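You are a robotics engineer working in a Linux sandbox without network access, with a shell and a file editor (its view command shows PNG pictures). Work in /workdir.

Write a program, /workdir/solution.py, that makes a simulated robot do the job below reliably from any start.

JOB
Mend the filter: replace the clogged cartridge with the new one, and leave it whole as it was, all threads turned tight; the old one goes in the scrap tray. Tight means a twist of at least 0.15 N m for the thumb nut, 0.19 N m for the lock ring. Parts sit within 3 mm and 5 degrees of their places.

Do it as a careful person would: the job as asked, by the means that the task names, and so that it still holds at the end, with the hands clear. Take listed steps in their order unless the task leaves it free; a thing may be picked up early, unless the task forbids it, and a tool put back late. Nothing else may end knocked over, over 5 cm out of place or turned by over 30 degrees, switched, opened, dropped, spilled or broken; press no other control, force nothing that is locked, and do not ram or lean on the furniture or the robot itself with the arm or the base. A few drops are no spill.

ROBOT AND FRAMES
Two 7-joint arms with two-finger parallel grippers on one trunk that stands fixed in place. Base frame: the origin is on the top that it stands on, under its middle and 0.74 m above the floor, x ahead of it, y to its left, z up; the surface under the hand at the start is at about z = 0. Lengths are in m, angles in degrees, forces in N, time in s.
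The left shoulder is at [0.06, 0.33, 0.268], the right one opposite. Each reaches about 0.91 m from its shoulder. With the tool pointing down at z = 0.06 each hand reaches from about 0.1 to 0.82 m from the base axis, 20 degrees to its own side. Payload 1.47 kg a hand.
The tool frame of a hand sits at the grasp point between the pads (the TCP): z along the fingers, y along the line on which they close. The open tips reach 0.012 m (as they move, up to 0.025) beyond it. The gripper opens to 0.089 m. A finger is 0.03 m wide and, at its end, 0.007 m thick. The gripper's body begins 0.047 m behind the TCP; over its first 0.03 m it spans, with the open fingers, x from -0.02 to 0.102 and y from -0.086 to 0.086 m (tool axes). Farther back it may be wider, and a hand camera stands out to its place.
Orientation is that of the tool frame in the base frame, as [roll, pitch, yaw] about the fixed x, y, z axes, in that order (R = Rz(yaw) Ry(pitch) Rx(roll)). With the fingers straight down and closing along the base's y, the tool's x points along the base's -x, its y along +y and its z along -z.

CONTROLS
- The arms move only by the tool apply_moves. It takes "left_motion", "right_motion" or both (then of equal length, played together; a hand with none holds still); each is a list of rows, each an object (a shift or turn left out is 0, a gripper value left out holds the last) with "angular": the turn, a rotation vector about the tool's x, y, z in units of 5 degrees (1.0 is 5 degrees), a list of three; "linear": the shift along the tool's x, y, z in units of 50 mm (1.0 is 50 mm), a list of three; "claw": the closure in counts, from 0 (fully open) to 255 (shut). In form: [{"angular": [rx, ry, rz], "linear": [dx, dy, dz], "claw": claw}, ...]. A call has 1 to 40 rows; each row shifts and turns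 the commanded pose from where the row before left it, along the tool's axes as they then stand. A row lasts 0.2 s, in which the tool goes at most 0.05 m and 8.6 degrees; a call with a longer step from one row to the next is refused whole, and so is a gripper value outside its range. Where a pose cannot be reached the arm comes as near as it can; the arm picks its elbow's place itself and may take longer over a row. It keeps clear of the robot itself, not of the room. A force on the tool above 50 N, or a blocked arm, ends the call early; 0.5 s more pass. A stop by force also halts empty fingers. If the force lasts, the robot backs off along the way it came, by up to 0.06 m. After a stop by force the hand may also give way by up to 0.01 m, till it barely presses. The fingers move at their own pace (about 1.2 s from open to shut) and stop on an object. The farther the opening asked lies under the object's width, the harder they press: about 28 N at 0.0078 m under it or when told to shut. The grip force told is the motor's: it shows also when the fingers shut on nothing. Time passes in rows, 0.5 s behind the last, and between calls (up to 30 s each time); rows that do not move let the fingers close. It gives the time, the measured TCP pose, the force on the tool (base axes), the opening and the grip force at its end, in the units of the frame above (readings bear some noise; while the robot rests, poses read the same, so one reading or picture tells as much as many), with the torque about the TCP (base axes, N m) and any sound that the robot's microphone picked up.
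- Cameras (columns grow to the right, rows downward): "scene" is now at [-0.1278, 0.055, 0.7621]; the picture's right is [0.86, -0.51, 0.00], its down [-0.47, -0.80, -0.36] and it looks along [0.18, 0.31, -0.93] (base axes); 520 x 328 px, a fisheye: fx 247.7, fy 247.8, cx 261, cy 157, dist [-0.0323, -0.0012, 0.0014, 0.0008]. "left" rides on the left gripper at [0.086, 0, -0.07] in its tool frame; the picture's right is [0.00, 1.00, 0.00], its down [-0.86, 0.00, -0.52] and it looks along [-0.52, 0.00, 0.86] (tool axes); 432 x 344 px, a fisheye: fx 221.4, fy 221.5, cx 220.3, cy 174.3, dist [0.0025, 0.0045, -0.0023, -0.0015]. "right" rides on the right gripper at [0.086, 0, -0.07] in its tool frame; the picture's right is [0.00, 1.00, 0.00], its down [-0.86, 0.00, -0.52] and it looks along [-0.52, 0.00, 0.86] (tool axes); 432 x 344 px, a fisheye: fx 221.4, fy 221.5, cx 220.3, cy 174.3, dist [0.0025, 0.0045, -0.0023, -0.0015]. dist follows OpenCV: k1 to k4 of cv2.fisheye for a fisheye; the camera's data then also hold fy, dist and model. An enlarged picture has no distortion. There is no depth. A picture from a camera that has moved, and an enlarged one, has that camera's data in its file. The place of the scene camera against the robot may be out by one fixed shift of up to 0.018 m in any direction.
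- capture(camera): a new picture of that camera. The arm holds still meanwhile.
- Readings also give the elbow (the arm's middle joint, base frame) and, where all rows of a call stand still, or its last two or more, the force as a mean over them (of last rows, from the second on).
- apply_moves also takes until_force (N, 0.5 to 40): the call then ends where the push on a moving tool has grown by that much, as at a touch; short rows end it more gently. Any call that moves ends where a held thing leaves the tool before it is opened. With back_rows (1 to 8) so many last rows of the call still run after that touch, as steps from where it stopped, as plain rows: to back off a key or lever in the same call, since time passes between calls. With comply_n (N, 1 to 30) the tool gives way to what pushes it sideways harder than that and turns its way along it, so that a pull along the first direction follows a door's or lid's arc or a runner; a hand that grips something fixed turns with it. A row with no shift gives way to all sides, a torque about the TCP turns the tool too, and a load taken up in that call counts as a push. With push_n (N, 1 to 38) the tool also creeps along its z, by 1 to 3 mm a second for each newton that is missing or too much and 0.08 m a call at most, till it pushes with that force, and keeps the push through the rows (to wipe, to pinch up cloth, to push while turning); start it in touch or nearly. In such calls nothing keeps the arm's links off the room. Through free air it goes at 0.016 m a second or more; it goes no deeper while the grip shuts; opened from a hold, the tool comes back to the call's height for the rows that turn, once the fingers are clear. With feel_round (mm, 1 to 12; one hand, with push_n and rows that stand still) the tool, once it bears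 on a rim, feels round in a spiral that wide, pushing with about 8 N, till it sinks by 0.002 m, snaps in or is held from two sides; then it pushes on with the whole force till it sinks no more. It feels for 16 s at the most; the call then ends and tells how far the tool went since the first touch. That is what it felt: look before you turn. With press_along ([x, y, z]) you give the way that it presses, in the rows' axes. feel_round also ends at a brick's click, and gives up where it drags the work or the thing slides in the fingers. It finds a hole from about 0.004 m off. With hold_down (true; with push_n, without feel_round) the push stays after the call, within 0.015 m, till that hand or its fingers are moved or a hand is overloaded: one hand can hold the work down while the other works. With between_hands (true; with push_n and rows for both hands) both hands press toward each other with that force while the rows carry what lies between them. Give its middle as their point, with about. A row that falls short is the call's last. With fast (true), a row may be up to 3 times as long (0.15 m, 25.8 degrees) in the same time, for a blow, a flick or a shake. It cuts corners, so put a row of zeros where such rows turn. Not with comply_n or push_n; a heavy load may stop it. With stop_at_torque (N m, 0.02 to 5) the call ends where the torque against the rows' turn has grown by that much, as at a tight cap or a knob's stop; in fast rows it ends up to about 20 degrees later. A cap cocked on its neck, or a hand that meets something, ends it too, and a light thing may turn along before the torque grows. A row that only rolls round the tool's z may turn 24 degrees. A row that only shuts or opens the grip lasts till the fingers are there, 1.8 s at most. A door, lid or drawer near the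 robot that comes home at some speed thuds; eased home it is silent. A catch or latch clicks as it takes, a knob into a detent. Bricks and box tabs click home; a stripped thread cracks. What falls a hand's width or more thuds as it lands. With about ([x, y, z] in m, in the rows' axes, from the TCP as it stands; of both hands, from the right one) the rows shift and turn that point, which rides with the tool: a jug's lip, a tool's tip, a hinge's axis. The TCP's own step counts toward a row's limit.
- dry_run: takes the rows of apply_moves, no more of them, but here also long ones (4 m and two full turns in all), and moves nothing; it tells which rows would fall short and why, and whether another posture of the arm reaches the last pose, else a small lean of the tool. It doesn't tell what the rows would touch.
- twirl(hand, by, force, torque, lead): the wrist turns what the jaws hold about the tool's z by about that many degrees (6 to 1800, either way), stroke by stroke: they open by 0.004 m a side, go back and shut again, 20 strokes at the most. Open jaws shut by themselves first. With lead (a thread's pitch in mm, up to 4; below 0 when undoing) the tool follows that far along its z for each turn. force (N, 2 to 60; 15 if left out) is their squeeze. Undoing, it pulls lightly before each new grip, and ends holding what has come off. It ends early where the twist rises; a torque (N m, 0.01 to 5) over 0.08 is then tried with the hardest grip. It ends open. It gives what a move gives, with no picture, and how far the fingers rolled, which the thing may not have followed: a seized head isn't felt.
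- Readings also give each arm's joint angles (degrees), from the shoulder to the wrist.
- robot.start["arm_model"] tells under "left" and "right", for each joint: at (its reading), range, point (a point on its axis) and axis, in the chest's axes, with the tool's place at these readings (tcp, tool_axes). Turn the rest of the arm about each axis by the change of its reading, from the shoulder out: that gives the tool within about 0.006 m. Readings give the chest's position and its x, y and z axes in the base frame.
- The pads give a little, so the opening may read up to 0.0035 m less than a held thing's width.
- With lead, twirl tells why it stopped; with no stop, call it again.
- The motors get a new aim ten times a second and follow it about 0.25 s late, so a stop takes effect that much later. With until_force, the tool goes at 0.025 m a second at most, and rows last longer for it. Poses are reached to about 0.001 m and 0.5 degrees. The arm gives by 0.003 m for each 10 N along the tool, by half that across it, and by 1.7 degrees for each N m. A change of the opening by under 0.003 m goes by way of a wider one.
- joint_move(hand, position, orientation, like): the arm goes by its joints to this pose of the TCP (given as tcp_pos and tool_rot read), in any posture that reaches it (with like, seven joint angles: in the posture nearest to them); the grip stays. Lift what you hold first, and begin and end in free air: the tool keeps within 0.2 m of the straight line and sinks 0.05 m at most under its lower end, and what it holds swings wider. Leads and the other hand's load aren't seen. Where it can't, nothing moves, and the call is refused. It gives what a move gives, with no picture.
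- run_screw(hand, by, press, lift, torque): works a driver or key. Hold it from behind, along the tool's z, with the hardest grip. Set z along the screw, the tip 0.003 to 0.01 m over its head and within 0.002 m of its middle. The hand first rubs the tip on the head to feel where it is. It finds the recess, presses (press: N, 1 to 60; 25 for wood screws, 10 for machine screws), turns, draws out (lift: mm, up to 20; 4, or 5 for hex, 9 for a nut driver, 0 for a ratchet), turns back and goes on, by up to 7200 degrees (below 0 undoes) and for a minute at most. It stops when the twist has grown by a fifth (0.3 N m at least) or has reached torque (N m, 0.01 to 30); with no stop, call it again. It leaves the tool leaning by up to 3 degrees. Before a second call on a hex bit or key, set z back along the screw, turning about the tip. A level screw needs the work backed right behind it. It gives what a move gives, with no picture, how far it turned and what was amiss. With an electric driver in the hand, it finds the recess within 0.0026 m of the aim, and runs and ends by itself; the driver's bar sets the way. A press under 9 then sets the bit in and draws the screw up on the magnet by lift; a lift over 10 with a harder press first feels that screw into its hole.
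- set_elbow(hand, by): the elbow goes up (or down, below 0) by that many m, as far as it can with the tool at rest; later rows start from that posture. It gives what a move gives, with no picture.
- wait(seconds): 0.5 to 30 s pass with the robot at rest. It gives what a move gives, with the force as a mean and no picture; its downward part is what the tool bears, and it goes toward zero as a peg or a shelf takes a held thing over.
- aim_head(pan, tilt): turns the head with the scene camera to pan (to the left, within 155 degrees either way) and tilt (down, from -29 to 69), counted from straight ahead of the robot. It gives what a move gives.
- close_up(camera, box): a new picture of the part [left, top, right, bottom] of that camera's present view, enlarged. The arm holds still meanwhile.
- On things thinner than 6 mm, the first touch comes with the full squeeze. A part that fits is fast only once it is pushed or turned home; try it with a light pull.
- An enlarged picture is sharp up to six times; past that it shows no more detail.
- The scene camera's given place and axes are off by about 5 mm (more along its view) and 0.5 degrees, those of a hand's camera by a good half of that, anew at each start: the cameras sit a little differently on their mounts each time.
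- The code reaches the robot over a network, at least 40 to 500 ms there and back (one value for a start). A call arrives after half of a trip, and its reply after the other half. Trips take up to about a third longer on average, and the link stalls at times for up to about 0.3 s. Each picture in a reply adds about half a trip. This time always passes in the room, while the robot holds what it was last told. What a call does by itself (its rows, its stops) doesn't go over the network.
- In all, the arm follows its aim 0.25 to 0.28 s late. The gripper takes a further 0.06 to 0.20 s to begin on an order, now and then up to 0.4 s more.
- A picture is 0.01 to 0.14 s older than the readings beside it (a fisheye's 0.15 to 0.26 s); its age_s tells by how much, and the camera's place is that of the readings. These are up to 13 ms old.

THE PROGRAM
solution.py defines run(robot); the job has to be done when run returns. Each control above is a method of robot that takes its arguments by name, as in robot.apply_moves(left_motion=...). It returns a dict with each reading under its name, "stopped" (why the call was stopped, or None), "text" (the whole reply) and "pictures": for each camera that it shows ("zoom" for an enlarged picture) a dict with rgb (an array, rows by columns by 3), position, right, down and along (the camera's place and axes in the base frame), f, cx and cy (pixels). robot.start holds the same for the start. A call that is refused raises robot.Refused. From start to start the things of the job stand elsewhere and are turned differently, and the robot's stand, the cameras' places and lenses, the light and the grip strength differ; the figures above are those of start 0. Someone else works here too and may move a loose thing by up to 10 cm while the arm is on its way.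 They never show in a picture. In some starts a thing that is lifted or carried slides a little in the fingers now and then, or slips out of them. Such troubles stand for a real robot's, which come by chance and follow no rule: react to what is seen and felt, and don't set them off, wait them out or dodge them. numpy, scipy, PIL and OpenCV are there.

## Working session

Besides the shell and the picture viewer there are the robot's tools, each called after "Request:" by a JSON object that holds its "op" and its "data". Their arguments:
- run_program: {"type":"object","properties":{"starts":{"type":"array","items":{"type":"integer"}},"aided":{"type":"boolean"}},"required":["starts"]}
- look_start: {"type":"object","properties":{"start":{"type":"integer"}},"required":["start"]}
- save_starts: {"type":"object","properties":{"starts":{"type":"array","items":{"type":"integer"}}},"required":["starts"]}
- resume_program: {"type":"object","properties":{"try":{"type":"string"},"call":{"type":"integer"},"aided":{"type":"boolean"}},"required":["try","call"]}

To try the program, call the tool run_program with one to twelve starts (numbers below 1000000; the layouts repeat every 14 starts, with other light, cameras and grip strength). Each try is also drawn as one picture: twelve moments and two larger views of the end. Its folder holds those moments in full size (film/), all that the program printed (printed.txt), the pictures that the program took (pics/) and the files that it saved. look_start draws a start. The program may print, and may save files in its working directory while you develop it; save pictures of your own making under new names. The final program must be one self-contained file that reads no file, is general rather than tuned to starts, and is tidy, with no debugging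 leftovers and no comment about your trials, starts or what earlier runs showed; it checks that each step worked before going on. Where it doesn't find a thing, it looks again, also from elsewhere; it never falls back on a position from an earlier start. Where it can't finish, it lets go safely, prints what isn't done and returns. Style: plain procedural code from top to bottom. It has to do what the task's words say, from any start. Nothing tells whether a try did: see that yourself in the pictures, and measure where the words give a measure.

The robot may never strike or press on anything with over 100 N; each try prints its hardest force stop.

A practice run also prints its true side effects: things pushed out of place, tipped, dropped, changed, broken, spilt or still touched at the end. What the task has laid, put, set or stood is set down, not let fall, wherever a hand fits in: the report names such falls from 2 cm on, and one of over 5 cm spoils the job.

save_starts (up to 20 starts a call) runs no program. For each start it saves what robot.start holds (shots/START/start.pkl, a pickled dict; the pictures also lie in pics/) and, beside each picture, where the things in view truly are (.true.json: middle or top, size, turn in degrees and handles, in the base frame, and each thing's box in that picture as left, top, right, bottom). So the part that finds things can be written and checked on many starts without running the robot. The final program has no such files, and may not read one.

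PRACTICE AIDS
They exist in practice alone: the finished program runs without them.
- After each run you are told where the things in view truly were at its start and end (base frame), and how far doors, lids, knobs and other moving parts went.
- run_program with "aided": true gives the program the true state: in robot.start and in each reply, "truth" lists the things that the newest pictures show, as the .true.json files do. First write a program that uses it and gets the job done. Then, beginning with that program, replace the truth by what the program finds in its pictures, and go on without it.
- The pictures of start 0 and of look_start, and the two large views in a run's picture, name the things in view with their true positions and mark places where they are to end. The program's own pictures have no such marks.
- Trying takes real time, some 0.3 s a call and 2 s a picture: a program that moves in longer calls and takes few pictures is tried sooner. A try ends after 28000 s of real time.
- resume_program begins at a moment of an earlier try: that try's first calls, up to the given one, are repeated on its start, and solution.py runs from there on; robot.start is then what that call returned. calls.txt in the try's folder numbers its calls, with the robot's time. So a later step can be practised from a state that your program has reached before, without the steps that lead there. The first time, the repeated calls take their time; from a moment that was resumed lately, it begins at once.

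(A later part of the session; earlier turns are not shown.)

```bash
cd /workdir && cat src/20_pics.py src/30_robot.py
```

```text
# ---------------------------------------------------------------- pictures

def project(picture, points):
    offset = np.asarray(points, float) - picture["position"]
    x, y, z = offset @ picture["right"], offset @ picture["down"], offset @ picture["along"]
    if "dist" in picture:
        radius = np.hypot(x, y) + 1e-12
        angle = np.minimum(np.arctan2(radius, z), 1.4)
        scale = angle * np.polyval([*picture["dist"][::-1], 1.0], angle ** 2) / radius
    else:
        scale = 1.0 / np.maximum(z, 1e-6)
    return np.stack([picture["cx"] + picture["f"] * scale * x,
                     picture["cy"] + picture.get("fy", picture["f"]) * scale * y], -1)


def sample(image, pixels):
    count = pixels.size // 2
    table = np.resize(np.clip(pixels, -100, 2000).astype(np.float32), (count // 500 + 1, 500, 2))
    values = cv2.remap(image, table, None, cv2.INTER_LINEAR).reshape(-1, *image.shape[2:])
    return values[:count].reshape(pixels.shape[:-1] + image.shape[2:])


def log_colours(picture):
    """Red against green, blue against green and brightness, on a scale that ignores the light's strength."""
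    logs = np.log(cv2.GaussianBlur(picture["rgb"].astype(np.float32), (0, 0), 0.7) + 6)
    return np.dstack([logs[..., 0] - logs[..., 1], logs[..., 2] - logs[..., 1], logs.mean(2)])


def open_view(picture):
    """The pixels that show neither the lens's rim nor the camera's own open gripper."""
    rows, columns = np.indices(picture["rgb"].shape[:2])
    if "dist" not in picture:
        return np.ones(rows.shape, np.float32)
    u, v = (columns - picture["cx"]) / picture["f"], (rows - picture["cy"]) / picture["f"]
    free = np.hypot(u, v) < 1.0
    if picture["camera"] != "scene":
        free &= (v < 0.55) & ~((v > 0.15) & (abs(u) > 0.3) & (abs(u) < 0.42 + v))
    return free.astype(np.float32)


def learn_bench_colour(pictures):
    """Each camera's colour of the bench: the yellowest large surface in front of the robot."""
    front = lattice(np.arange(0.05, 0.4, 0.01), np.arange(-0.3, 0.3, 0.01), [0.0])
    for camera in {picture["camera"] for picture in pictures}:
        colours = []
        for picture in pictures:
            if picture["camera"] == camera:
                pixels = project(picture, front)
                colours.append(sample(log_colours(picture), pixels)[sample(open_view(picture), pixels) > 0.99])
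        colours = np.vstack(colours)
        blueness = np.percentile(colours[:, 1], 20)
        for _ in range(4):
            bench = np.median(colours[abs(colours[:, 1] - blueness) < 0.04], 0)
            blueness = bench[1]
        state["bench colour"][camera] = bench


def materials(picture):
    """For each material, how much each pixel looks like it, from 0 to 1."""
    if "materials" not in picture:
        red, blue, light = np.moveaxis(log_colours(picture) - state["bench colour"][picture["camera"]], -1, 0)

        def over(value, low, high):
            return np.clip((value - low) / (high - low), 0, 1)

        looks = {
            "bench": over(abs(red), 0.1, 0.06) * over(abs(blue), 0.08, 0.05) * over(light, -1.0, -0.7),
            "red": over(red, 0.25, 0.55) * over(blue, -0.15, 0.0),
            "blue": over(blue - red, 0.5, 0.8),
            "brass": over(blue, -0.15, -0.45) * over(red, 0.4, 0.3),
            "brown": over(blue, -0.05, -0.25) * over(red, 0.1, 0.25),
            "dark": over(light, -0.45, -0.85) * over(abs(red), 0.3, 0.2) * over(abs(blue - 0.12), 0.3, 0.2),
            "pale": over(abs(blue - 0.16), 0.13, 0.09) * over(abs(red), 0.2, 0.15) * over(light, -0.6, -0.3),
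            "paper": over(abs(blue - 0.1), 0.25, 0.18) * over(abs(red), 0.2, 0.15) * over(light, -0.8, -0.5),
            "glass": over(blue - red, 0.08, 0.16) * over(blue - red, 0.8, 0.65),
            "print": over(cv2.blur(abs(light - cv2.blur(light, (7, 7))), (17, 17)), 0.02, 0.05),
            "any": 1.0,
        }
        visible = open_view(picture)
        picture["materials"] = {name: (look * visible).astype(np.float32) for name, look in looks.items()}
    return picture["materials"]


def layer(pictures, z, cells=GRID):
    """For each material, the share of the pictures that show it at height z over each cell."""
    points = np.dstack([cells, np.full(cells.shape[:2], z)])
    sums = {}
    for picture in pictures:
        pixels = project(picture, points)
        for name, image in materials(picture).items():
            sums[name] = sums.get(name, 0) + sample(image, pixels)
    views = np.maximum(sums["any"], min(len(pictures), 3))
    return {name: total / views for name, total in sums.items()}


def spread(share, offsets):
    """The mean of a map over a pattern of offsets, around each cell."""
    steps = np.rint(np.asarray(offsets)[:, :2] / CELL).astype(int)
    pad = abs(steps).max()
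    padded = np.pad(share, pad)
    rows, columns = share.shape
    return sum(padded[pad + i:pad + i + rows, pad + j:pad + j + columns] for i, j in steps) / len(steps)


def peak(score, cells=GRID):
    index = np.unravel_index(np.argmax(score), score.shape)
    return float(score[index]), cells[index]


def best_turn(score_at, yaws, cells=GRID):
    """The best (score, place, yaw) of a pattern that may be turned."""
    return max(((*peak(score_at(turn_z(yaw).T), cells), yaw) for yaw in yaws), key=lambda found: found[0])


# ---------------------------------------------------------------- finding things from afar

def spot_filter(pictures):
    plate = spread(layer(pictures, 0.005)["blue"], circle(0.04, count=24))
    ring = spread(layer(pictures, 0.055)["dark"], circle(0.026))
    nut = spread(layer(pictures, 0.125)["brass"], circle(0.006))
    nipple = spread(layer(pictures, 0.148)["brass"], circle(0.003))
    return peak((plate * ring * nut * nipple) ** 0.25)


def spot_tray(pictures, cells=GRID):
    red = layer(pictures, 0.025, cells)["red"]
    inside = lattice(np.linspace(-0.058, 0.058, 9), np.linspace(-0.043, 0.043, 7), [0])
    outside = np.vstack([lattice([-0.08, 0.08], np.linspace(-0.04, 0.04, 5), [0]),
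                         lattice(np.linspace(-0.06, 0.06, 7), [-0.065, 0.065], [0])])
    return best_turn(lambda turn: spread(red, inside @ turn) - spread(red, outside @ turn), range(0, 180, 6), cells)


def cartridge_score(pictures, cells=GRID):
    top = layer(pictures, 0.044, cells)
    side = layer(pictures, 0.012, cells)["pale"]
    return spread(top["dark"], circle(0.006)) * (1 - spread(top["dark"], circle(0.022))) ** 4 \
        * np.sqrt(spread(side, circle(0.004)) * spread(top["bench"], circle(0.026)))


def spot_leaflets(pictures):
    """The printed cards that stand on the bench: the middle of each one's front edge and the way it leans."""
    heights = (0.03, 0.09, 0.15, 0.21)
    levels = [layer(pictures, z) for z in heights]
    cards = [level["print"] * (0.5 + 0.5 * level["pale"]) - level["bench"] for level in levels]
    ground = layer(pictures, 0.0)["bench"]
    across = np.linspace(-0.19, 0.19, 9)
    left = np.ones(ground.shape, np.float32)

    def score_at(turn):
        card = sum(spread(share, lattice([z / 2], across, [0]) @ turn) for share, z in zip(cards, heights))
        edge = spread(ground, lattice([-0.012], across, [0]) @ turn) - spread(ground, lattice([0.012], across, [0]) @ turn)
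        return (card / len(heights) + edge) / 2 * left

    found = []
    for _ in range(2):
        score, place, yaw = best_turn(score_at, range(0, 360, 4))
        found.append((score, place, yaw))
        left = left * (np.linalg.norm(GRID - place, axis=-1) > 0.3)
    return found


# ---------------------------------------------------------------- measuring things from near by

def square(place, reach, step):
    ticks = np.arange(-reach, reach + step / 2, step)
    return np.stack(np.meshgrid(ticks, ticks, [0.0], indexing="ij"), -1)[:, :, 0] + place


@cache
def edge_model(name, angle):
    """The edge points that a part shows at an angle to its axis (from its middle, x facing the camera), and their directions."""
    part, points, directions = PARTS[name], [], []
    view = Rotation.from_euler("y", angle, degrees=True).as_matrix()
    for radius, low, high in part["shape"]:
        for z in (low, high):
            axes = view if z == part.get("dome") else np.eye(3)
            rim = circle(radius, count=int(300 * radius ** 0.5)) @ axes.T
            rim = rim[rim[:, 2] >= 0]
            points.append(rim + z * UP)
            directions.append(np.cross(axes[:, 2], rim) / radius)
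        points.append(lattice([radius ** 2 / 0.2], [-radius, radius], np.arange(low + 0.001, high, 0.002)))
        directions.append(0 * points[-1] + UP)
    points, middle = np.vstack(points), part["height"] / 2 * UP
    rays = points + unit(middle + 0.15 * view[:, 2] - points) * np.geomspace(0.001, 0.06, 10)[:, None, None]
    hidden = np.any([(apart(rays, [0, 0]) < radius - 0.0002) & (rays[..., 2] > low) & (rays[..., 2] < high)
                     for radius, low, high in part["shape"]], (0, 1))
    return points[~hidden] - middle, np.vstack(directions)[~hidden]


def edge_field(picture, blur):
    """For each pixel, the direction across the edge there (as a doubled angle) times its strength from 0 to 1."""
    colours = cv2.GaussianBlur(log_colours(picture), (0, 0), blur) * np.float32([1, 1, 0.7]) * blur
    slope = cv2.Sobel(colours, -1, 1, 0) + 1j * cv2.Sobel(colours, -1, 0, 1)
    strength = np.linalg.norm(slope, axis=2) + 1e-6
    field = (slope ** 2).sum(2) / strength / (strength + 0.25) * open_view(picture)
    return np.dstack([field.real, field.imag]).astype(np.float32)


def facing(picture, poses):
    """For poses (middle, axis) of a part: its axes with x toward the camera, and the camera's angle from its axis."""
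    sight = unit(picture["position"] - poses[:, :3])
    across = unit(np.cross(poses[:, 3:], sight))
    angle = np.degrees(np.arccos(np.clip((sight * poses[:, 3:]).sum(1), -1, 1)))
    return np.stack([np.cross(across, poses[:, 3:]), across, poses[:, 3:]], 1), angle


def colour_match(picture, name, poses):
    """How well the marks of a part in each of the poses show, from 0 to 1."""
    axes, match = facing(picture, poses)[0], 1.0
    for material, radius, low, high, weight in PARTS[name]["marks"]:
        pairs = lattice([0], [-radius, radius], np.arange(low, high + 0.001, 0.005) - PARTS[name]["height"] / 2)
        looks = sample(materials(picture)[material], project(picture, poses[:, None, :3] + pairs @ axes))
        match *= 1 - weight + weight * looks.reshape(len(poses), 2, -1).mean(1).max(1)
    return match


def edge_match(picture, field, name, poses):
    """How well the edges of a part in each of the poses lie on those of the picture."""
    axes, angles = facing(picture, poses)
    angles, scores = np.rint(angles / 4) * 4, np.zeros(len(poses))
    for angle in np.unique(angles):
        (points, directions), some = edge_model(name, angle), angles == angle
        pixels, ahead = (project(picture, poses[some, None, :3] + (points + step * directions) @ axes[some]) for step in (0, 0.0002))
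        agreement = -(sample(field, pixels) @ [1, -1j] * (unit(ahead - pixels) @ [1, 1j]) ** 2).real
        scores[some] = agreement.mean(1)
    return scores


def polish(picture, name, poses, step, swing):
    """The score and the pose that explain the picture best, from a grid of poses that is made finer and finer."""
    scale = picture["f"] / np.median(np.linalg.norm(poses[:, :3] - picture["position"], axis=1))
    while True:
        field = edge_field(picture, max(0.7, 0.6 * step * scale, 0.0003 * scale))
        scores = edge_match(picture, field, name, poses) * np.minimum(0.25 + 1.5 * colour_match(picture, name, poses), 1)
        poses = poses[np.argsort(-scores)[:40]]
        if step * scale < 0.7:
            return scores.max(), poses[0]
        step, swing = step / 2, swing / 2
        finer = [np.c_[poses[:, :3] + shift, poses[:, 3:] @ turn_z(yaw)]
                 for shift in lattice([-step, 0, step], [-step, 0, step], [0]) for yaw in (-swing, 0, swing)]
        poses = np.unique(np.vstack(finer).round(7), axis=0)


def middle_height(name, axis):
    """How high the middle of a resting part is above its support."""
    return (PARTS[name]["width"] * np.hypot(*axis[:2]) + PARTS[name]["height"] * abs(axis[2])) / 2


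def fit(picture, name, feet, step, tilts):
    """The best (score, foot, axis) of a part that rests at one of the places; a plain sight of it scores about 1."""
    found, feet, swing = [], feet.reshape(-1, 3), min(np.degrees(4 * step / PARTS[name]["height"]), 15)
    for tilt, usual in tilts.items():
        axes = [tilted(tilt, yaw) for yaw in np.arange(0, 360 if tilt % 180 else 1, swing)]
        lift = middle_height(name, axes[0]) * UP
        poses = np.vstack([np.c_[feet + lift, np.tile(axis, (len(feet), 1))] for axis in axes])
        score, best = polish(picture, name, poses[np.argsort(-colour_match(picture, name, poses))[:8000]], step, swing)
        found.append((score / usual, best[:3] - lift, best[3:]))
    return max(found, key=lambda each: each[0])


def measure(view, name, guess):
    """The (score, foot, axis) of a part near the guess, from an enlarged picture."""
    height = PARTS[name]["height"]
    picture = look_closely(view, guess + 0.45 * height * UP, 0.02 + height / 2)
    step = max(0.001, height / 60)
    feet = square(guess, 10 * step, step)
    found = [fit(picture, name, feet, step, PARTS[name]["tilts"])]
    if found[0][0] < 0.95 and guess[2] < 0.02 and name != "bowl":
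        found.append(fit(picture, name, feet, step, PROPPED))
    return max(found, key=lambda each: each[0])


def spot_screws(picture):
    """Where the screws of the filter's plate appear: light heads with a dark socket."""
    step = 0.00025
    points = square(at_height(state["filter"], SCREW[2]), 0.065, step)
    light = sample(np.log(picture["rgb"][..., 0].astype(np.float32) + 10), project(picture, points))
    radius = np.linalg.norm(square(0, 0.005, step), axis=-1)
    socket, head, plate = (cv2.filter2D(light, -1, kernel / kernel.sum()) for kernel in (
        1.0 * (radius < 0.0013), np.exp(-((radius - 0.0028) / 0.0005) ** 2), np.exp(-((radius - 0.0045) / 0.0004) ** 2)))
    weight = np.maximum(np.minimum(head - socket, 2 * (head - plate)) - 0.8, 0)
    blobs, count = ndimage.label(weight)
    return [np.average(points[blobs == blob], 0, weight[blobs == blob]) for blob in range(1, count + 1)]


def fit_screws(pictures):
    """The filter's axis and the camera's shift on its mount, from views of the screws from several sides."""
    sights = [(picture, screw) for picture in pictures for screw in spot_screws(picture)
              if abs(np.hypot(*(screw - state["filter"])[:2]) - np.hypot(*SCREW[:2])) < 0.015]
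    if len(sights) < 2 * len(pictures):
        return None

    def misses(unknown):
        screws = at_height(unknown / 1000, 0) + lattice([-1, 1], [-1, 1], [1]) * SCREW @ turn_z(unknown[2]).T
        gaps = []
        for picture, seen in sights:
            offsets = project(picture, screws - picture["tool"] @ unknown[3:] / 1000) - project(picture, seen)
            gaps.append(offsets[np.argmin(np.linalg.norm(offsets, axis=1))])
        return np.r_[np.ravel(gaps), unknown[3:] / 10]

    fit = min((least_squares(misses, [*state["filter"][:2] * 1000, yaw, 0, 0, 0], loss="soft_l1") for yaw in range(0, 180, 30)),
              key=lambda result: result.cost)
    if np.percentile(abs(fit.fun), 75) > 2:
        return None
    return at_height(fit.x / 1000, 0), fit.x[3:] / 1000


# ---------------------------------------------------------------- readings and plain moves

def call(control, **arguments):
    reply = getattr(state["robot"], control)(**arguments)
    state["readings"].update(reply)
    return reply


def reading(hand, name):
    return np.array(state["readings"][f"{hand}_{name}"], float)


def pose(hand):
    return reading(hand, "tcp_pos"), Rotation.from_euler("xyz", reading(hand, "tool_rot"), degrees=True).as_matrix()


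def anchor(hand, share=1.0):
    """Draw the program's idea of the commanded pose toward the measured one, less the arm's give."""
    place, axes = pose(hand)
    place = place - axes @ (GIVE * (reading(hand, "ft_force") @ axes))
    aim, aim_axes = state["aim"].get(hand, (place, axes))
    swing = Rotation.from_matrix(aim_axes.T @ axes).as_rotvec()
    state["aim"][hand] = aim + share * (place - aim), aim_axes @ Rotation.from_rotvec(share * swing).as_matrix()


def play(hand, rows, **options):
    for first in range(0, len(rows), 40):
        reply = call("apply_moves", **{f"{hand}_motion": rows[first:first + 40]}, **options)
        if reply["stopped"]:
            break
    return reply


def rows_through(hand, poses, step, turn):
    place, axes = state["aim"][hand]
    rows = []
    for goal, goal_axes in poses:
        swing = Rotation.from_matrix(axes.T @ goal_axes).as_rotvec(degrees=True).round(6)
        count = int(max(np.linalg.norm(goal - place) / step, np.linalg.norm(swing) / turn)) + 1
        for _ in range(count):
            rows.append({"linear": ((goal - place) @ axes / count / 0.05).tolist(), "angular": (swing / count / 5).tolist()})
            axes = axes @ Rotation.from_rotvec(swing / count, degrees=True).as_matrix()
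        place = goal
    return rows


def move(hand, poses, step=0.025, turn=8.0, **options):
    """Go in straight lines through the poses; gives the reason if the move was stopped."""
    reply = play(hand, rows_through(hand, poses, step, turn), **options)
    state["aim"][hand] = poses[-1]
    stopped = reply["stopped"] or ("out of reach" if "out of reach" in reply["text"] else None)
    anchor(hand, 1.0 if stopped else 0.55)
    return stopped


def in_reach(hand, poses):
    return "fall short" not in call("dry_run", **{f"{hand}_motion": rows_through(hand, poses, 0.2, 30)})["text"]


def move_to(hand, place, axes, **options):
    return move(hand, [(place, axes)], **options)


def move_to_height(hand, z, **options):
    place, axes = state["aim"][hand]
    return move_to(hand, at_height(place, z), axes, **options)


def settle(hand, place, axes, **options):
    """Go to a pose and correct until the readings agree with it."""
    stopped = move_to(hand, place, axes, **options)
    for _ in range(4):
        error = pose(hand)[0] - place
        if stopped or (np.hypot(*error[:2]) < 0.0005 and abs(error[2]) < 0.001):
            break
        stopped = move_to(hand, place, axes)
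    return stopped


def set_opening(hand, width):
    play(hand, [{"claw": int(round(np.clip(1 - width / WIDEST, 0, 1) * 255))}])


def holds(hand, width):
    return abs(reading(hand, "gripper_width") - width) < 0.0025 and reading(hand, "gripper_force") > 8


def labelled(picture, camera):
    picture = dict(picture, camera=camera)
    for name in ("position", "right", "down", "along"):
        picture[name] = np.array(picture[name], float)
    if camera in HANDS:
        picture["tool"] = pose(camera)[1]
        picture["position"] += picture["tool"] @ state["camera shift"][camera]
    return picture


def look(camera):
    return labelled(call("capture", camera=camera)["pictures"][camera], camera)


def look_closely(view, point, radius):
    """An enlarged picture of the ball around a point, from where the view was just taken."""
    middle = project(view, point)
    half = view["f"] * radius / np.linalg.norm(point - view["position"])
    size = np.array(view["rgb"].shape[1::-1])
    low = np.clip(middle - half, 0, size - 40)
    box = [int(edge) for edge in (*low, *np.clip(middle + half, low + 40, size))]
    return labelled(call("close_up", camera=view["camera"], box=box)["pictures"]["zoom"], view["camera"])
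```

```bash
cd /workdir && cat src/40_plan.py
```

```text
# ---------------------------------------------------------------- the arms and the room around them

def other_than(hand):
    return HANDS[1 - HANDS.index(hand)]


def shoulder(hand):
    return state["arms"][hand]["point"][0] + state["chest"]


def arm_frames(hand, posture):
    """The tool's place and axes, and a point on each joint's axis with its direction."""
    arm = state["arms"][hand]
    turns = Rotation.from_rotvec(arm["axis"] * (posture - arm["at"])[:, None], degrees=True).as_matrix()
    rotation, shift, points, directions = np.eye(3), state["chest"], [], []
    for point, axis, turn in zip(arm["point"], arm["axis"], turns):
        points.append(rotation @ point + shift)
        directions.append(rotation @ axis)
        shift = shift + rotation @ (point - turn @ point)
        rotation = rotation @ turn
    return rotation @ arm["tcp"] + shift, rotation @ arm["tool_axes"].T, np.array(points), np.array(directions)


def solve(hand, place, axes, posture):
    """The posture near the given one that puts the tool at a pose, or None."""
    limits = state["arms"][hand]["range"]
    for _ in range(25):
        now, now_axes, points, directions = arm_frames(hand, posture)
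        error = np.r_[place - now, 0.3 * Rotation.from_matrix(axes @ now_axes.T).as_rotvec()]
        if np.linalg.norm(error) < 0.0005:
            return posture
        jacobian = np.hstack([np.cross(directions, now - points), 0.3 * directions]).T
        change = np.degrees(jacobian.T @ np.linalg.solve(jacobian @ jacobian.T + 1e-4 * np.eye(6), error))
        posture = np.clip(posture + change * min(1, 23 / abs(change).max()), limits[:, 0] + 4, limits[:, 1] - 4)
    return None


def natural_posture(hand, place, axes, bend=1):
    """The posture with the elbow up, the arm turned toward the wrist and the wrist bent to the given side."""
    seed = np.array([state["arms"][hand]["axis"][0, 2] * bearing(place - 0.25 * axes[:, 2] - shoulder(hand)), -15, 0, 150, 0, 0, 0])
    _, straight, _, directions = arm_frames(hand, seed)
    wrist = np.array([np.cross(directions[5], directions[4]), directions[5], directions[4]])
    angles = Rotation.from_matrix(wrist @ axes @ straight.T @ wrist.T).as_euler("ZYZ", degrees=True)
    seed[4:] = wrap(angles * [1, bend, np.sign(directions[4] @ directions[6])] + (bend < 0) * np.array([180, 0, 180]))
    return solve(hand, place, axes, seed)


def arm_balls(hand, posture):
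    """Balls that enclose the hand and the arm, as rows of x, y, z and radius."""
    place, axes, points, directions = arm_frames(hand, posture)
    bones = [points[1], points[3], points[5], place - 0.25 * axes[:, 2], place - 0.18 * axes[:, 2]]
    arm = np.vstack([np.linspace(start, end, 6)[1:] for start, end in zip(bones, bones[1:])]
                    + [points[5] + np.outer([-0.04, 0.04], directions[5])])
    return np.vstack([np.c_[place + HAND_BALLS[:, :3] @ axes.T, HAND_BALLS[:, 3]], np.c_[arm, np.full(len(arm), 0.06)]])


def clearance(hand, posture, obstacles, travelling=False):
    """The arm's distance from the obstacles; on its travels the bench and the held part count too."""
    if posture is None:
        return -1.0
    balls = arm_balls(hand, posture)
    if travelling and state["held"]:
        place, axes, _, _ = arm_frames(hand, posture)
        rim = place + axes @ state["hold"] + circle(PARTS[state["held"]]["radius"] - 0.008, 0.01 - SLIDE)
        balls = np.vstack([balls, np.c_[rim, np.full(len(rim), 0.01)]])
    gaps = obstacles.query(balls[:, :3], distance_upper_bound=0.2)[0]
    return (np.minimum(gaps, balls[:, 2] if travelling else 1) - balls[:, 3]).min()


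def post(place, radius, top):
    return at_height(place, 0) + np.vstack([circle(radius, z) for z in np.arange(top, 0, -0.01)] + [[0, 0, top]])


def obstacles_for(hand, target=None):
    """Points on all that a hand has to keep clear of, but for what stands at its target."""
    other = other_than(hand)
    balls = arm_balls(other, reading(other, "joint angles"))
    points = [state["room"], post(shoulder(other), 0.065, 0.35), shoulder(other) + circle(0.13, count=24),
              *(balls[:, :3] + balls[:, 3:] * way for way in np.vstack([np.eye(3), -np.eye(3)]))]
    if "filter" in state:
        place, yaw = state["tray"]
        rim = np.vstack([lattice([-0.063, 0.063], np.linspace(-0.048, 0.048, 11), [0.015, 0.035]),
                         lattice(np.linspace(-0.063, 0.063, 13), [-0.048, 0.048], [0.015, 0.035])])
        points.append(at_height(place, 0) + rim @ turn_z(yaw).T)
        posts = [(state["filter"], 0.045, 0.035), (state["filter"], 0.003, ROD_TOP)]
        posts += [(foot, PARTS[name]["radius"], foot[2] + PARTS[name]["height"])
                  for name, foot in state["places"].items() if name not in (state["held"], state["lost"])]
        points += [post(*shape) for shape in posts if target is None or apart(shape[0], target) > 0.01]
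    return cKDTree(np.vstack(points))


def map_room(pictures):
    """The free part of the bench, and points on the walls, the cards, the clutter and the camera's mast."""
    free = ndimage.binary_opening(layer(pictures, 0.0)["bench"] > 0.5, iterations=2)
    patches = ndimage.label(free)[0]
    free = patches == np.argmax(np.bincount(patches[free]))
    state["free"] = free = free | (apart(GRID, state["places"]["new cartridge"]) < 0.025)
    corners = cv2.boxPoints(cv2.minAreaRect(GRID[free].astype(np.float32)))
    edges = [np.linspace(start, end, 70) for start, end in zip(corners, np.roll(corners, 1, 0))]
    walled = sorted(edges, key=lambda edge: np.linalg.norm(edge, axis=1).min())[1:]
    points = [np.c_[edge, np.full(len(edge), z)] for edge in walled for z in np.arange(0, 0.8, 0.025)]
    for score, place, yaw in spot_leaflets(pictures):
        if score > 0.6:
            card = lattice([0], np.linspace(-0.22, 0.22, 30), np.linspace(0, 0.27, 20))
            lean = np.outer(card[:, 2], [0.5, 0, 0])
            points.append(at_height(place, 0) + np.vstack([card + lean, card + [0.2, 0, 0] - lean / 2]) @ turn_z(yaw).T)
    clutter = GRID[::3, ::3][~ndimage.binary_dilation(free, iterations=2)[::3, ::3]]
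    for place, radius in ((state["tray"][0], 0.11), (state["filter"], 0.08), (state["places"]["new cartridge"], 0.03)):
        clutter = clutter[np.linalg.norm(clutter - place[:2], axis=1) > radius]
    state["room"] = np.vstack([state["room"], *points, np.c_[clutter, np.full(len(clutter), 0.035)]])


def mast():
    pole = np.vstack([np.linspace([0, 0, 0], [0, 0, 0.1], 5), np.linspace([0, 0, 0.1], [-0.13, 0, 0.75], 30)])
    plate = lattice(np.linspace(-0.1, 0.075, 12), np.linspace(-0.026, 0.026, 4), [0.085, 0.1])
    return np.vstack([plate, post([0, 0], 0.045, 0.04), *(pole + offset for offset in circle(0.018, count=4))])


def room_on_way(hand, postures, obstacles):
    """The least clearance on a way by the joints; the wider a leg swings, the more room it needs."""
    return min(clearance(hand, first + share * (last - first), obstacles, True) - share * (1 - share) * stray(hand, first, last) / 2
               for first, last in zip(postures, postures[1:]) for share in np.linspace(0, 1, int(abs(last - first).max() / 6) + 5))


def stray(hand, first, last):
    """How far the tool leaves the straight line on a move by the joints."""
    start, middle, end = (arm_frames(hand, posture)[0] for posture in np.linspace(first, last, 3))
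    return np.linalg.norm(middle - (start + end) / 2)


def plan_ways(hand, place, axes, bend):
    """Ways to a pose, the best first: the room on it, the height to rise to, the postures to pass and the height to arrive at."""
    obstacles = obstacles_for(hand)
    start, start_axes = state["aim"][hand]
    first, top, ways = reading(hand, "joint angles"), max(start[2], 0.13), []
    for z in top + np.arange(0, max(place[2] - top, 0) + 0.25, 0.02):
        risen = solve(hand, at_height(start, z), start_axes, first)
        if risen is not None and (z == top or abs(risen[2]) < 20):
            first, top = risen, z
        arrival = max(z, place[2])
        last = natural_posture(hand, at_height(place, arrival), axes, bend)
        if last is not None and z > place[2] - 0.02 and (not ways or abs(last[2]) < 20):
            ways.append((room_on_way(hand, [first, last], obstacles), top, [first, last], arrival))
    for _, top, (first, last), arrival in ways[:7:3]:
        for turn, (lift, fold) in product((first[0], last[0]), RAISED_ARMS):
            if max(way[0] for way in ways) < 0.012:
                postures = [first, *(np.r_[turn, lift, 0, fold, wrist[4:]] for wrist in (first, last)), last]
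                ways.append((room_on_way(hand, postures, obstacles) - 0.002, top, postures, arrival))
    return sorted(ways, key=lambda way: 0.02 * way[3] - min(way[0], 0.02))


def fallen(name):
    return state["axes"][name][2] < 0.999


def lying(name):
    return abs(state["axes"][name][2]) < 0.9


def needs_tipping(name):
    return fallen(name) and name != "old cartridge"


def grip_pose(name, foot, heading, lean, height=None):
    """The pose that puts the pads' middle over a part's foot, with the fingertips just clear of its support."""
    axes = tool_axes(heading, lean)
    if height is None:
        height = PAD_MIDDLE + middle_height(name, state["axes"][name]) if fallen(name) else PARTS[name]["grip"]
    least = 0.0018 + abs(axes[2]) @ [0.015, 0, PAD_MIDDLE]
    return foot + max(height - PAD_MIDDLE, least) * UP - PAD_MIDDLE * axes[:, 2], axes


def hover_pose(name, foot, heading, lean=0):
    return grip_pose(name, foot, heading, lean, max(PARTS[name]["height"], PARTS[name]["width"] * fallen(name)) + 0.05)


def heading_of(hand):
    return bearing(pose(hand)[1][:, 1]) + 90


def grip_width(name, heading):
    if state["held"] == name:
        return state["width"]
    endwise = abs(state["axes"][name] @ turn_z(heading)[:, 1]) > 0.5
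    return PARTS[name]["height" if endwise else "width"]


def out_of_sight(camera, places, obstacles):
    return obstacles.query(np.linspace(places, camera, 20)[3:], distance_upper_bound=0.02)[0].min(0) < 0.013


def fingertips(name, foot, heading, lean):
    place, axes = grip_pose(name, foot, heading, lean)
    return place + lattice([-0.01, 0.01], [-1, 1], [0, 0.018]) * [1, grip_width(name, heading) / 2 + 0.0135, 1] @ axes.T


def grip_spot(name, foot, heading, lean, obstacles):
    """Where to take a part: a little off its middle if the fingers lack room there, and a lying bowl beyond its ring."""
    if state["held"] == name or foot[2] > 0.02:
        return foot
    if name == "bowl":
        return foot + 0.017 * at_height(state["axes"][name], 0)
    spots = [foot + shift * turn_z(heading)[:, 0] for shift in (0, -0.005, 0.005, -0.009, 0.009)]
    return max(spots, key=lambda spot: min(obstacles.query(fingertips(name, spot, heading, lean))[0].min(), 0.013))


def rate_grip(hand, name, foot, heading, lean, obstacles, margin):
    """How well a hand can come down on a part's place, by its room, its view and the arm's ease; -1 if it cannot."""
    spot = grip_spot(name, foot, heading, lean, obstacles)
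    place, axes = grip_pose(name, spot, heading, lean)
    above = natural_posture(hand, place + 0.1 * UP, axes)
    if above is None or abs(above[6]) > 135 + abs(lean) / 2 or abs(above[4]) > 40 + 2 * abs(lean):
        return -1
    postures = [solve(hand, place + rise * UP, axes, above) for rise in (0, 0.03, 0.06, 0.1, 0.2)]
    room = min(obstacles.query(fingertips(name, spot, heading, lean))[0].min() - 0.008,
               *(clearance(hand, posture, obstacles) for posture in postures))
    failures = sum(apart(tried, foot) < 0.01 and (abs(wrap(np.subtract(angles, [heading, lean]))) < [35, 25]).all()
                   for tried, *angles in state["tried"])
    if room <= margin or failures > 1:
        return -1
    hidden = out_of_sight(hover_pose(name, foot, heading, lean)[0] + axes @ HAND_CAMERA, foot, obstacles)
    return min(room, 0.03) - 0.02 * hidden - 3e-4 * (abs(above[4]) + abs(postures[0] - above).max())


def plan_heading(hand, name, foot, lean=0, prefer=None, step=15, margin=0.0):
    """The best heading to take or set down a part with, or None; a lying one is laid so that it can be tipped up next."""
    obstacles = obstacles_for(hand, foot)
    prefer = heading_of(hand) if prefer is None else prefer
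    choices = []
    for change in wrap(np.arange(0, 360, step)):
        heading = prefer + change
        score = rate_grip(hand, name, foot, heading, lean, obstacles, margin) - 3e-5 * abs(change)
        if score > -0.5 and state["held"] == name and lying(name) and needs_tipping(name):
            along = heading + bearing(state["axes"][name])
            score += max(min(rate_grip(hand, name, foot, along + flip + roll, TIP_LEANS[0], obstacles, 0.008) for roll in (-8, 8))
                         for flip in {0, 180 * PARTS[name]["even"]})
        if score > -0.5:
            choices.append((score, heading))
    return max(choices)[1] if choices else None


def plan_grip(hand, name, goal):
    """The heading and the lean to take a part with: if possible so that it can be tipped up or brought to the goal."""
    part, foot, along = PARTS[name], state["places"][name], bearing(state["axes"][name])
    step = 15 if not lying(name) else 90 if abs(state["axes"][name][2]) < 0.05 else 180
    if needs_tipping(name):
        ways = [(lean, 15 if not lying(name) else 180 if part["even"] else 360, 0.003) for lean in TIP_LEANS]
    else:
        ways = [(lean, step, 0.0) for lean in LEANS[:4] if goal is not None and plan_heading(hand, name, goal, lean) is not None]
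    for lean, step, margin in ways + [(lean, step, margin) for margin in (0.0, -0.006, -0.012) for lean in LEANS]:
        heading = plan_heading(hand, name, foot, lean, along + 180 * (lean > 0) if lying(name) else None, step, margin)
        if heading is not None:
            return heading, lean
    raise Setback(f"the hand has no room for the {name}")


def axis_pose(heading, lean, z, back=0.0):
    """A pose for a grip on the filter's axis, or so far back from it."""
    axes = tool_axes(heading, lean)
    return at_height(state["filter"] - 0.006 * axes[:, 2] - back * turn_z(heading)[:, 0], z), axes


def ring_entry(heading, lean):
    return [axis_pose(heading, lean, z, back) for z, back in ((0.19, 0.065), (0.14, 0.06), (0.09, 0.055), (RING_GRIP, 0))]


def follow(hand, posture, poses, obstacles):
    """The postures along a path, as far as the arm goes smoothly, with room to spare and not tightly folded."""
    postures = []
    for place, axes in poses:
        before, posture = posture, solve(hand, place, axes, posture)
        if clearance(hand, posture, obstacles) < 0.015 or abs(posture - before).max() > 25 or (abs(posture) > EASY_RANGE).any():
            break
        postures.append(posture)
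    return postures


def plan_ring_strokes(hand):
    """Ways to turn the ring, the best first: lean, wrist bend, middle heading and the stroke to each side of it."""
    obstacles = obstacles_for(hand, state["filter"])
    plans = []
    for lean, bend in ((55, 1), (55, -1), (65, 1), (65, -1)):
        for middle in range(-180, 180, 5):
            entry = ring_entry(middle, lean)
            first = natural_posture(hand, *entry[0], bend)
            postures = [] if first is None else follow(hand, first, entry, obstacles)
            if len(postures) < len(entry):
                continue
            sides = [follow(hand, postures[-1], [axis_pose(middle + way * angle, lean, RING_GRIP) for angle in range(5, 46, 5)],
                            obstacles) for way in (-1, 1)]
            count = min(map(len, sides))
            if count > 1:
                sweep = np.array(sides[0][:count][::-1] + postures[-1:] + sides[1][:count])
                plans.append((5 * count - abs(np.diff(sweep, axis=0)).max() - lean / 5, lean, bend, middle, 5 * count))
    return [plan[1:] for plan in sorted(plans, reverse=True)]


def plan_spot(hand, name):
    """A free place on the bench for the held part, well apart from all else and in easy reach."""
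    room = ndimage.distance_transform_edt(state["free"]) * CELL
    things = [(state["tray"][0], 0.085), (state["filter"], 0.06)] + [(tried, 0) for tried, *_ in state["tried"]]
    for place, radius in things + [(foot, 0.04) for other, foot in state["places"].items() if other != name]:
        room = np.minimum(room, apart(GRID, place) - radius)
    reach = apart(GRID, shoulder(hand))
    score = np.minimum(room, 0.07) - 0.1 * apart(GRID, state["filter"]) - 0.05 * (GRID[..., 0] < 0.05)
    score[(room < 0.015 + PARTS[name]["radius"]) | (reach < 0.25) | (reach > 0.55)] = -1
    score[(apart(GRID, [0, 0]) < 0.16) | (apart(GRID, shoulder(other_than(hand))) < 0.27)] = -1
    while score.max() > -1:
        spot = at_height(peak(score)[1], 0)
        if all(plan_heading(hand, name, spot, each) is not None for each in {0, state["lean"]}):
            return spot
        score[apart(GRID, spot) < 0.03] = -1
    raise Setback(f"there is no free place for the {name}")
```

```bash
cd /workdir && cat src/50_look.py
```

```text
# ---------------------------------------------------------------- getting about and looking around

def check(stopped, doing):
    """After a move: notice a part that has slipped out, and a stop."""
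    name = state["held"]
    if name and not holds(state["hand"], state["width"]):
        state.update(held=None, lost=name)
        state["places"][name] = at_height(pose(state["hand"])[0], 0)
        set_opening(state["hand"], state["width"] + 0.018)
        raise Setback(f"the {name} slipped out of the fingers")
    if stopped:
        raise Setback(f"stopped while {doing}: {stopped}")


def move_joints(hand, postures, place, axes):
    """Go through the postures to a pose, in hops so short that the arm keeps to the planned way; False if one is refused."""
    hops = [posture for first, last in zip(postures, postures[1:])
            for posture in np.linspace(first, last, int(np.sqrt(stray(hand, first, last) / 0.03)) + 2)[1:]]
    for posture in hops:
        goal, goal_axes = (place, axes) if posture is hops[-1] else arm_frames(hand, posture)[:2]
        try:
            reply = call("joint_move", hand=hand, position=goal.tolist(), like=posture.tolist(),
                         orientation=Rotation.from_matrix(goal_axes).as_euler("xyz", degrees=True).tolist())
        except state["robot"].Refused:
            return False
        anchor(hand)
        check(reply["stopped"], "travelling")
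    return True


def travel(hand, place, axes, bend=1):
    """Go to a pose through free air, as high as the things on the way demand."""
    for choice in range(4):
        for room, top, postures, arrival in plan_ways(hand, place, axes, bend)[choice:choice + 1]:
            if room < -0.015:
                break
            if top > state["aim"][hand][0][2] + 0.003:
                stopped = move_to_height(hand, top)
                check(stopped != "out of reach" and stopped, "rising")
            if move_joints(hand, postures, at_height(place, arrival), axes):
                if arrival > place[2] + 0.003:
                    check(move_to(hand, place, axes), "coming down")
                return
    raise Setback("the arm finds no way to its goal")


def park(hand):
    side = np.sign(shoulder(hand)[1])
    travel(hand, np.array([0.28, 0.3 * side, 0.35]), tool_axes(-110 * side))


def view_from(hand, place, heading):
    """A list with the picture from a pose; empty if the pose cannot be had."""
    try:
        travel(hand, np.array(place), tool_axes(heading))
    except Setback:
        return []
    if not state["held"]:
        set_opening(hand, WIDEST)
    return [look(hand)]


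def head_view(pan):
    call("aim_head", pan=float(pan), tilt=62)
    return [look("scene")]


def tour(z):
    """Pictures of the whole bench from both hands and the head."""
    pictures = view_from("left", [0.28, 0.3, z], 140)
    pictures += view_from("right", [0.27, -0.08, z], 170) + view_from("right", [0.27, -0.08, z], 45) + head_view(-45)
    pictures += view_from("right", [0.28, -0.3, z], 110) + head_view(0) + view_from("left", [0.28, 0.3, z], -110)
    return pictures + view_from("left", [0.27, 0.08, z], -170) + view_from("left", [0.27, 0.08, z], -45) + head_view(45)


def survey(pictures):
    """Find the filter, the tray and the new cartridge, map the bench and choose the hand for the work."""
    for z in (0.35, 0.42):
        pictures = pictures + tour(z)
        learn_bench_colour(pictures)
        bench = ndimage.uniform_filter(layer(pictures, 0.0)["bench"], 21) > 0.3
        filter_score, filter_place = spot_filter(pictures)
        tray_score, *tray = spot_tray(pictures)
        spare_score, spare = peak(cartridge_score(pictures) * bench * (apart(GRID, filter_place) > 0.05))
        if filter_score > 0.15 and tray_score > 0.25 and spare_score > 0.15:
            break
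    if filter_score < 0.1 or tray_score < 0.15:
        raise RuntimeError("the filter or the scrap tray cannot be seen")
    state["filter"], state["tray"] = at_height(filter_place, 0), tray
    state["places"] = {name: seat(name) for name in PARTS}
    state["places"]["new cartridge"] = at_height(spare, 0)
    map_room(pictures)
    hand, idle = sorted(HANDS, key=lambda each: apart([filter_place, tray[0], spare], shoulder(each)).max())
    if apart(pose(idle)[0], state["filter"]) < 0.25:
        park(idle)
    state["hand"] = hand


def seat(name):
    return at_height(state["filter"], PARTS[name]["seat"] + (thread_rise(name) if name in THREADS else 0))


def thread_rise(name):
    return np.clip(state["undone"][name], 0, THREADS[name]["length"]) / 360 * THREADS[name]["pitch"]


def in_filter(name):
    return name != state["held"] and state["places"][name][2] > 0.04


def in_tray(places):
    middle, yaw = state["tray"]
    return (abs((places[..., :2] - middle) @ turn_z(yaw)[:2, :2]) < [0.058, 0.043]).all(-1)


def set_axis(axis):
    state["filter"] = at_height(axis, 0)
    state["places"].update({name: seat(name) for name in PARTS if in_filter(name)})


def outward_at(hand, place):
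    return bearing(place - shoulder(hand))


def find_axis(hand):
    """Views of the plate's screws from three sides give the filter's axis and the camera's true place."""
    pictures = []
    for aside in np.array([-120, 0, 120]) + np.random.uniform(-20, 20):
        travel(hand, at_height(state["filter"], 0.215), tool_axes(outward_at(hand, state["filter"]) + aside))
        call("wait", seconds=0.5)
        pictures.append(look_closely(look(hand), at_height(state["filter"], 0.02), 0.07))
    found = fit_screws(pictures)
    if found is None:
        raise Setback("the filter's screws cannot be made out")
    set_axis(found[0])
    state["camera shift"][hand] += found[1]


def inspect(hand, name, guess):
    """The part's foot and axis, if the hand's camera shows it near the guess."""
    call("wait", seconds=0.5)
    score, *seen = measure(look(hand), name, guess)
    return seen if score > SEEN else None


def refine_axis(hand):
    """The bare nut, seen from two opposite sides, lies midway between the two measures."""
    seen = []
    for aside in (90, -90):
        travel(hand, *hover_pose("thumb nut", seat("thumb nut"), outward_at(hand, state["filter"]) + aside))
        nut = inspect(hand, "thumb nut", seat("thumb nut"))
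        if nut is None:
            raise Setback("the thumb nut is not to be seen on the rod")
        seen.append(nut[0])
    set_axis(np.mean(seen, 0))
    state["camera shift"][hand] += (seen[0] - seen[1]) / 2 @ pose(hand)[1]


def resting_places(view, name):
    """Where in a view a lost part may be: on the bench as it was mapped, close to the filter or the mast, or in the tray."""
    half = PARTS[name]["width"] / 2
    ground = state["free"] | in_tray(GRID) | (apart(GRID, state["filter"]) < 0.055) | (apart(GRID, [0, 0]) < 0.08)
    cells = ndimage.distance_transform_edt(ndimage.binary_closing(ground, iterations=3)) * CELL > max(half - 0.013, 0)
    things = [(foot, 0.008) for other, foot in state["places"].items() if other != name]
    for place, radius in things + [(state["filter"], 0.025), ([0, 0], 0.035)]:
        cells &= apart(GRID, place) > radius + half
    cells = GRID[cells & (apart(GRID, view["position"]) < 0.33)]
    feet = np.c_[cells, TRAY_FLOOR * in_tray(cells)]
    return feet[~out_of_sight(view["position"], feet + half * UP, obstacles_for(view["camera"]))]


def candidates(view, name):
    """The measures of a part at its seat, if it was last seen there, and at the likeliest places in a view."""
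    if apart(state["places"][name], state["filter"]) < 0.03:
        yield measure(view, name, seat(name))[0], seat(name), UP
    feet = resting_places(view, name)
    for _ in range(3):
        score, foot, _ = fit(view, name, feet, CELL, PARTS[name]["tilts"])
        if score < 0.3:
            return
        yield measure(view, name, foot)
        feet = feet[apart(feet, foot) > 0.025]


def search(hand, name):
    """Look for a part from high above, first near its last place and then all over the bench."""
    last, best = state["places"][name], (SEEN, None, None)
    views = [(last, 0), (last, 110), (last, -110), (state["filter"], 60), (state["filter"], -60)]
    for place, aside in views + [(np.array([0.2, y, 0]), aside) for y in (-0.1, 0.1, 0.5) for aside in (-70, 70)]:
        for view in view_from(hand, at_height(place, 0.3), outward_at(hand, place) + aside):
            best = max([best, *candidates(view, name)], key=lambda found: found[0])
        if best[0] > SURE or (best[0] > SEEN and aside < 0):
            state["places"][name], state["axes"][name], state["lost"] = *best[1:], None
            return
    raise Setback(f"the {name} cannot be found")


def find_tray(hand):
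    """Look for the tray anew, since it may have been moved."""
    place = at_height(state["tray"][0], 0)
    cells = square(place, 0.24, CELL)[..., :2]
    pictures = []
    for aside in (-50, 50):
        pictures += view_from(hand, at_height((place + state["filter"]) / 2, 0.32), bearing(place - state["filter"]) + aside)
    score, *tray = spot_tray(pictures + head_view(bearing(place)), cells)
    if score < 0.3:
        raise Setback("the scrap tray is not to be seen")
    state["tray"] = tray
```

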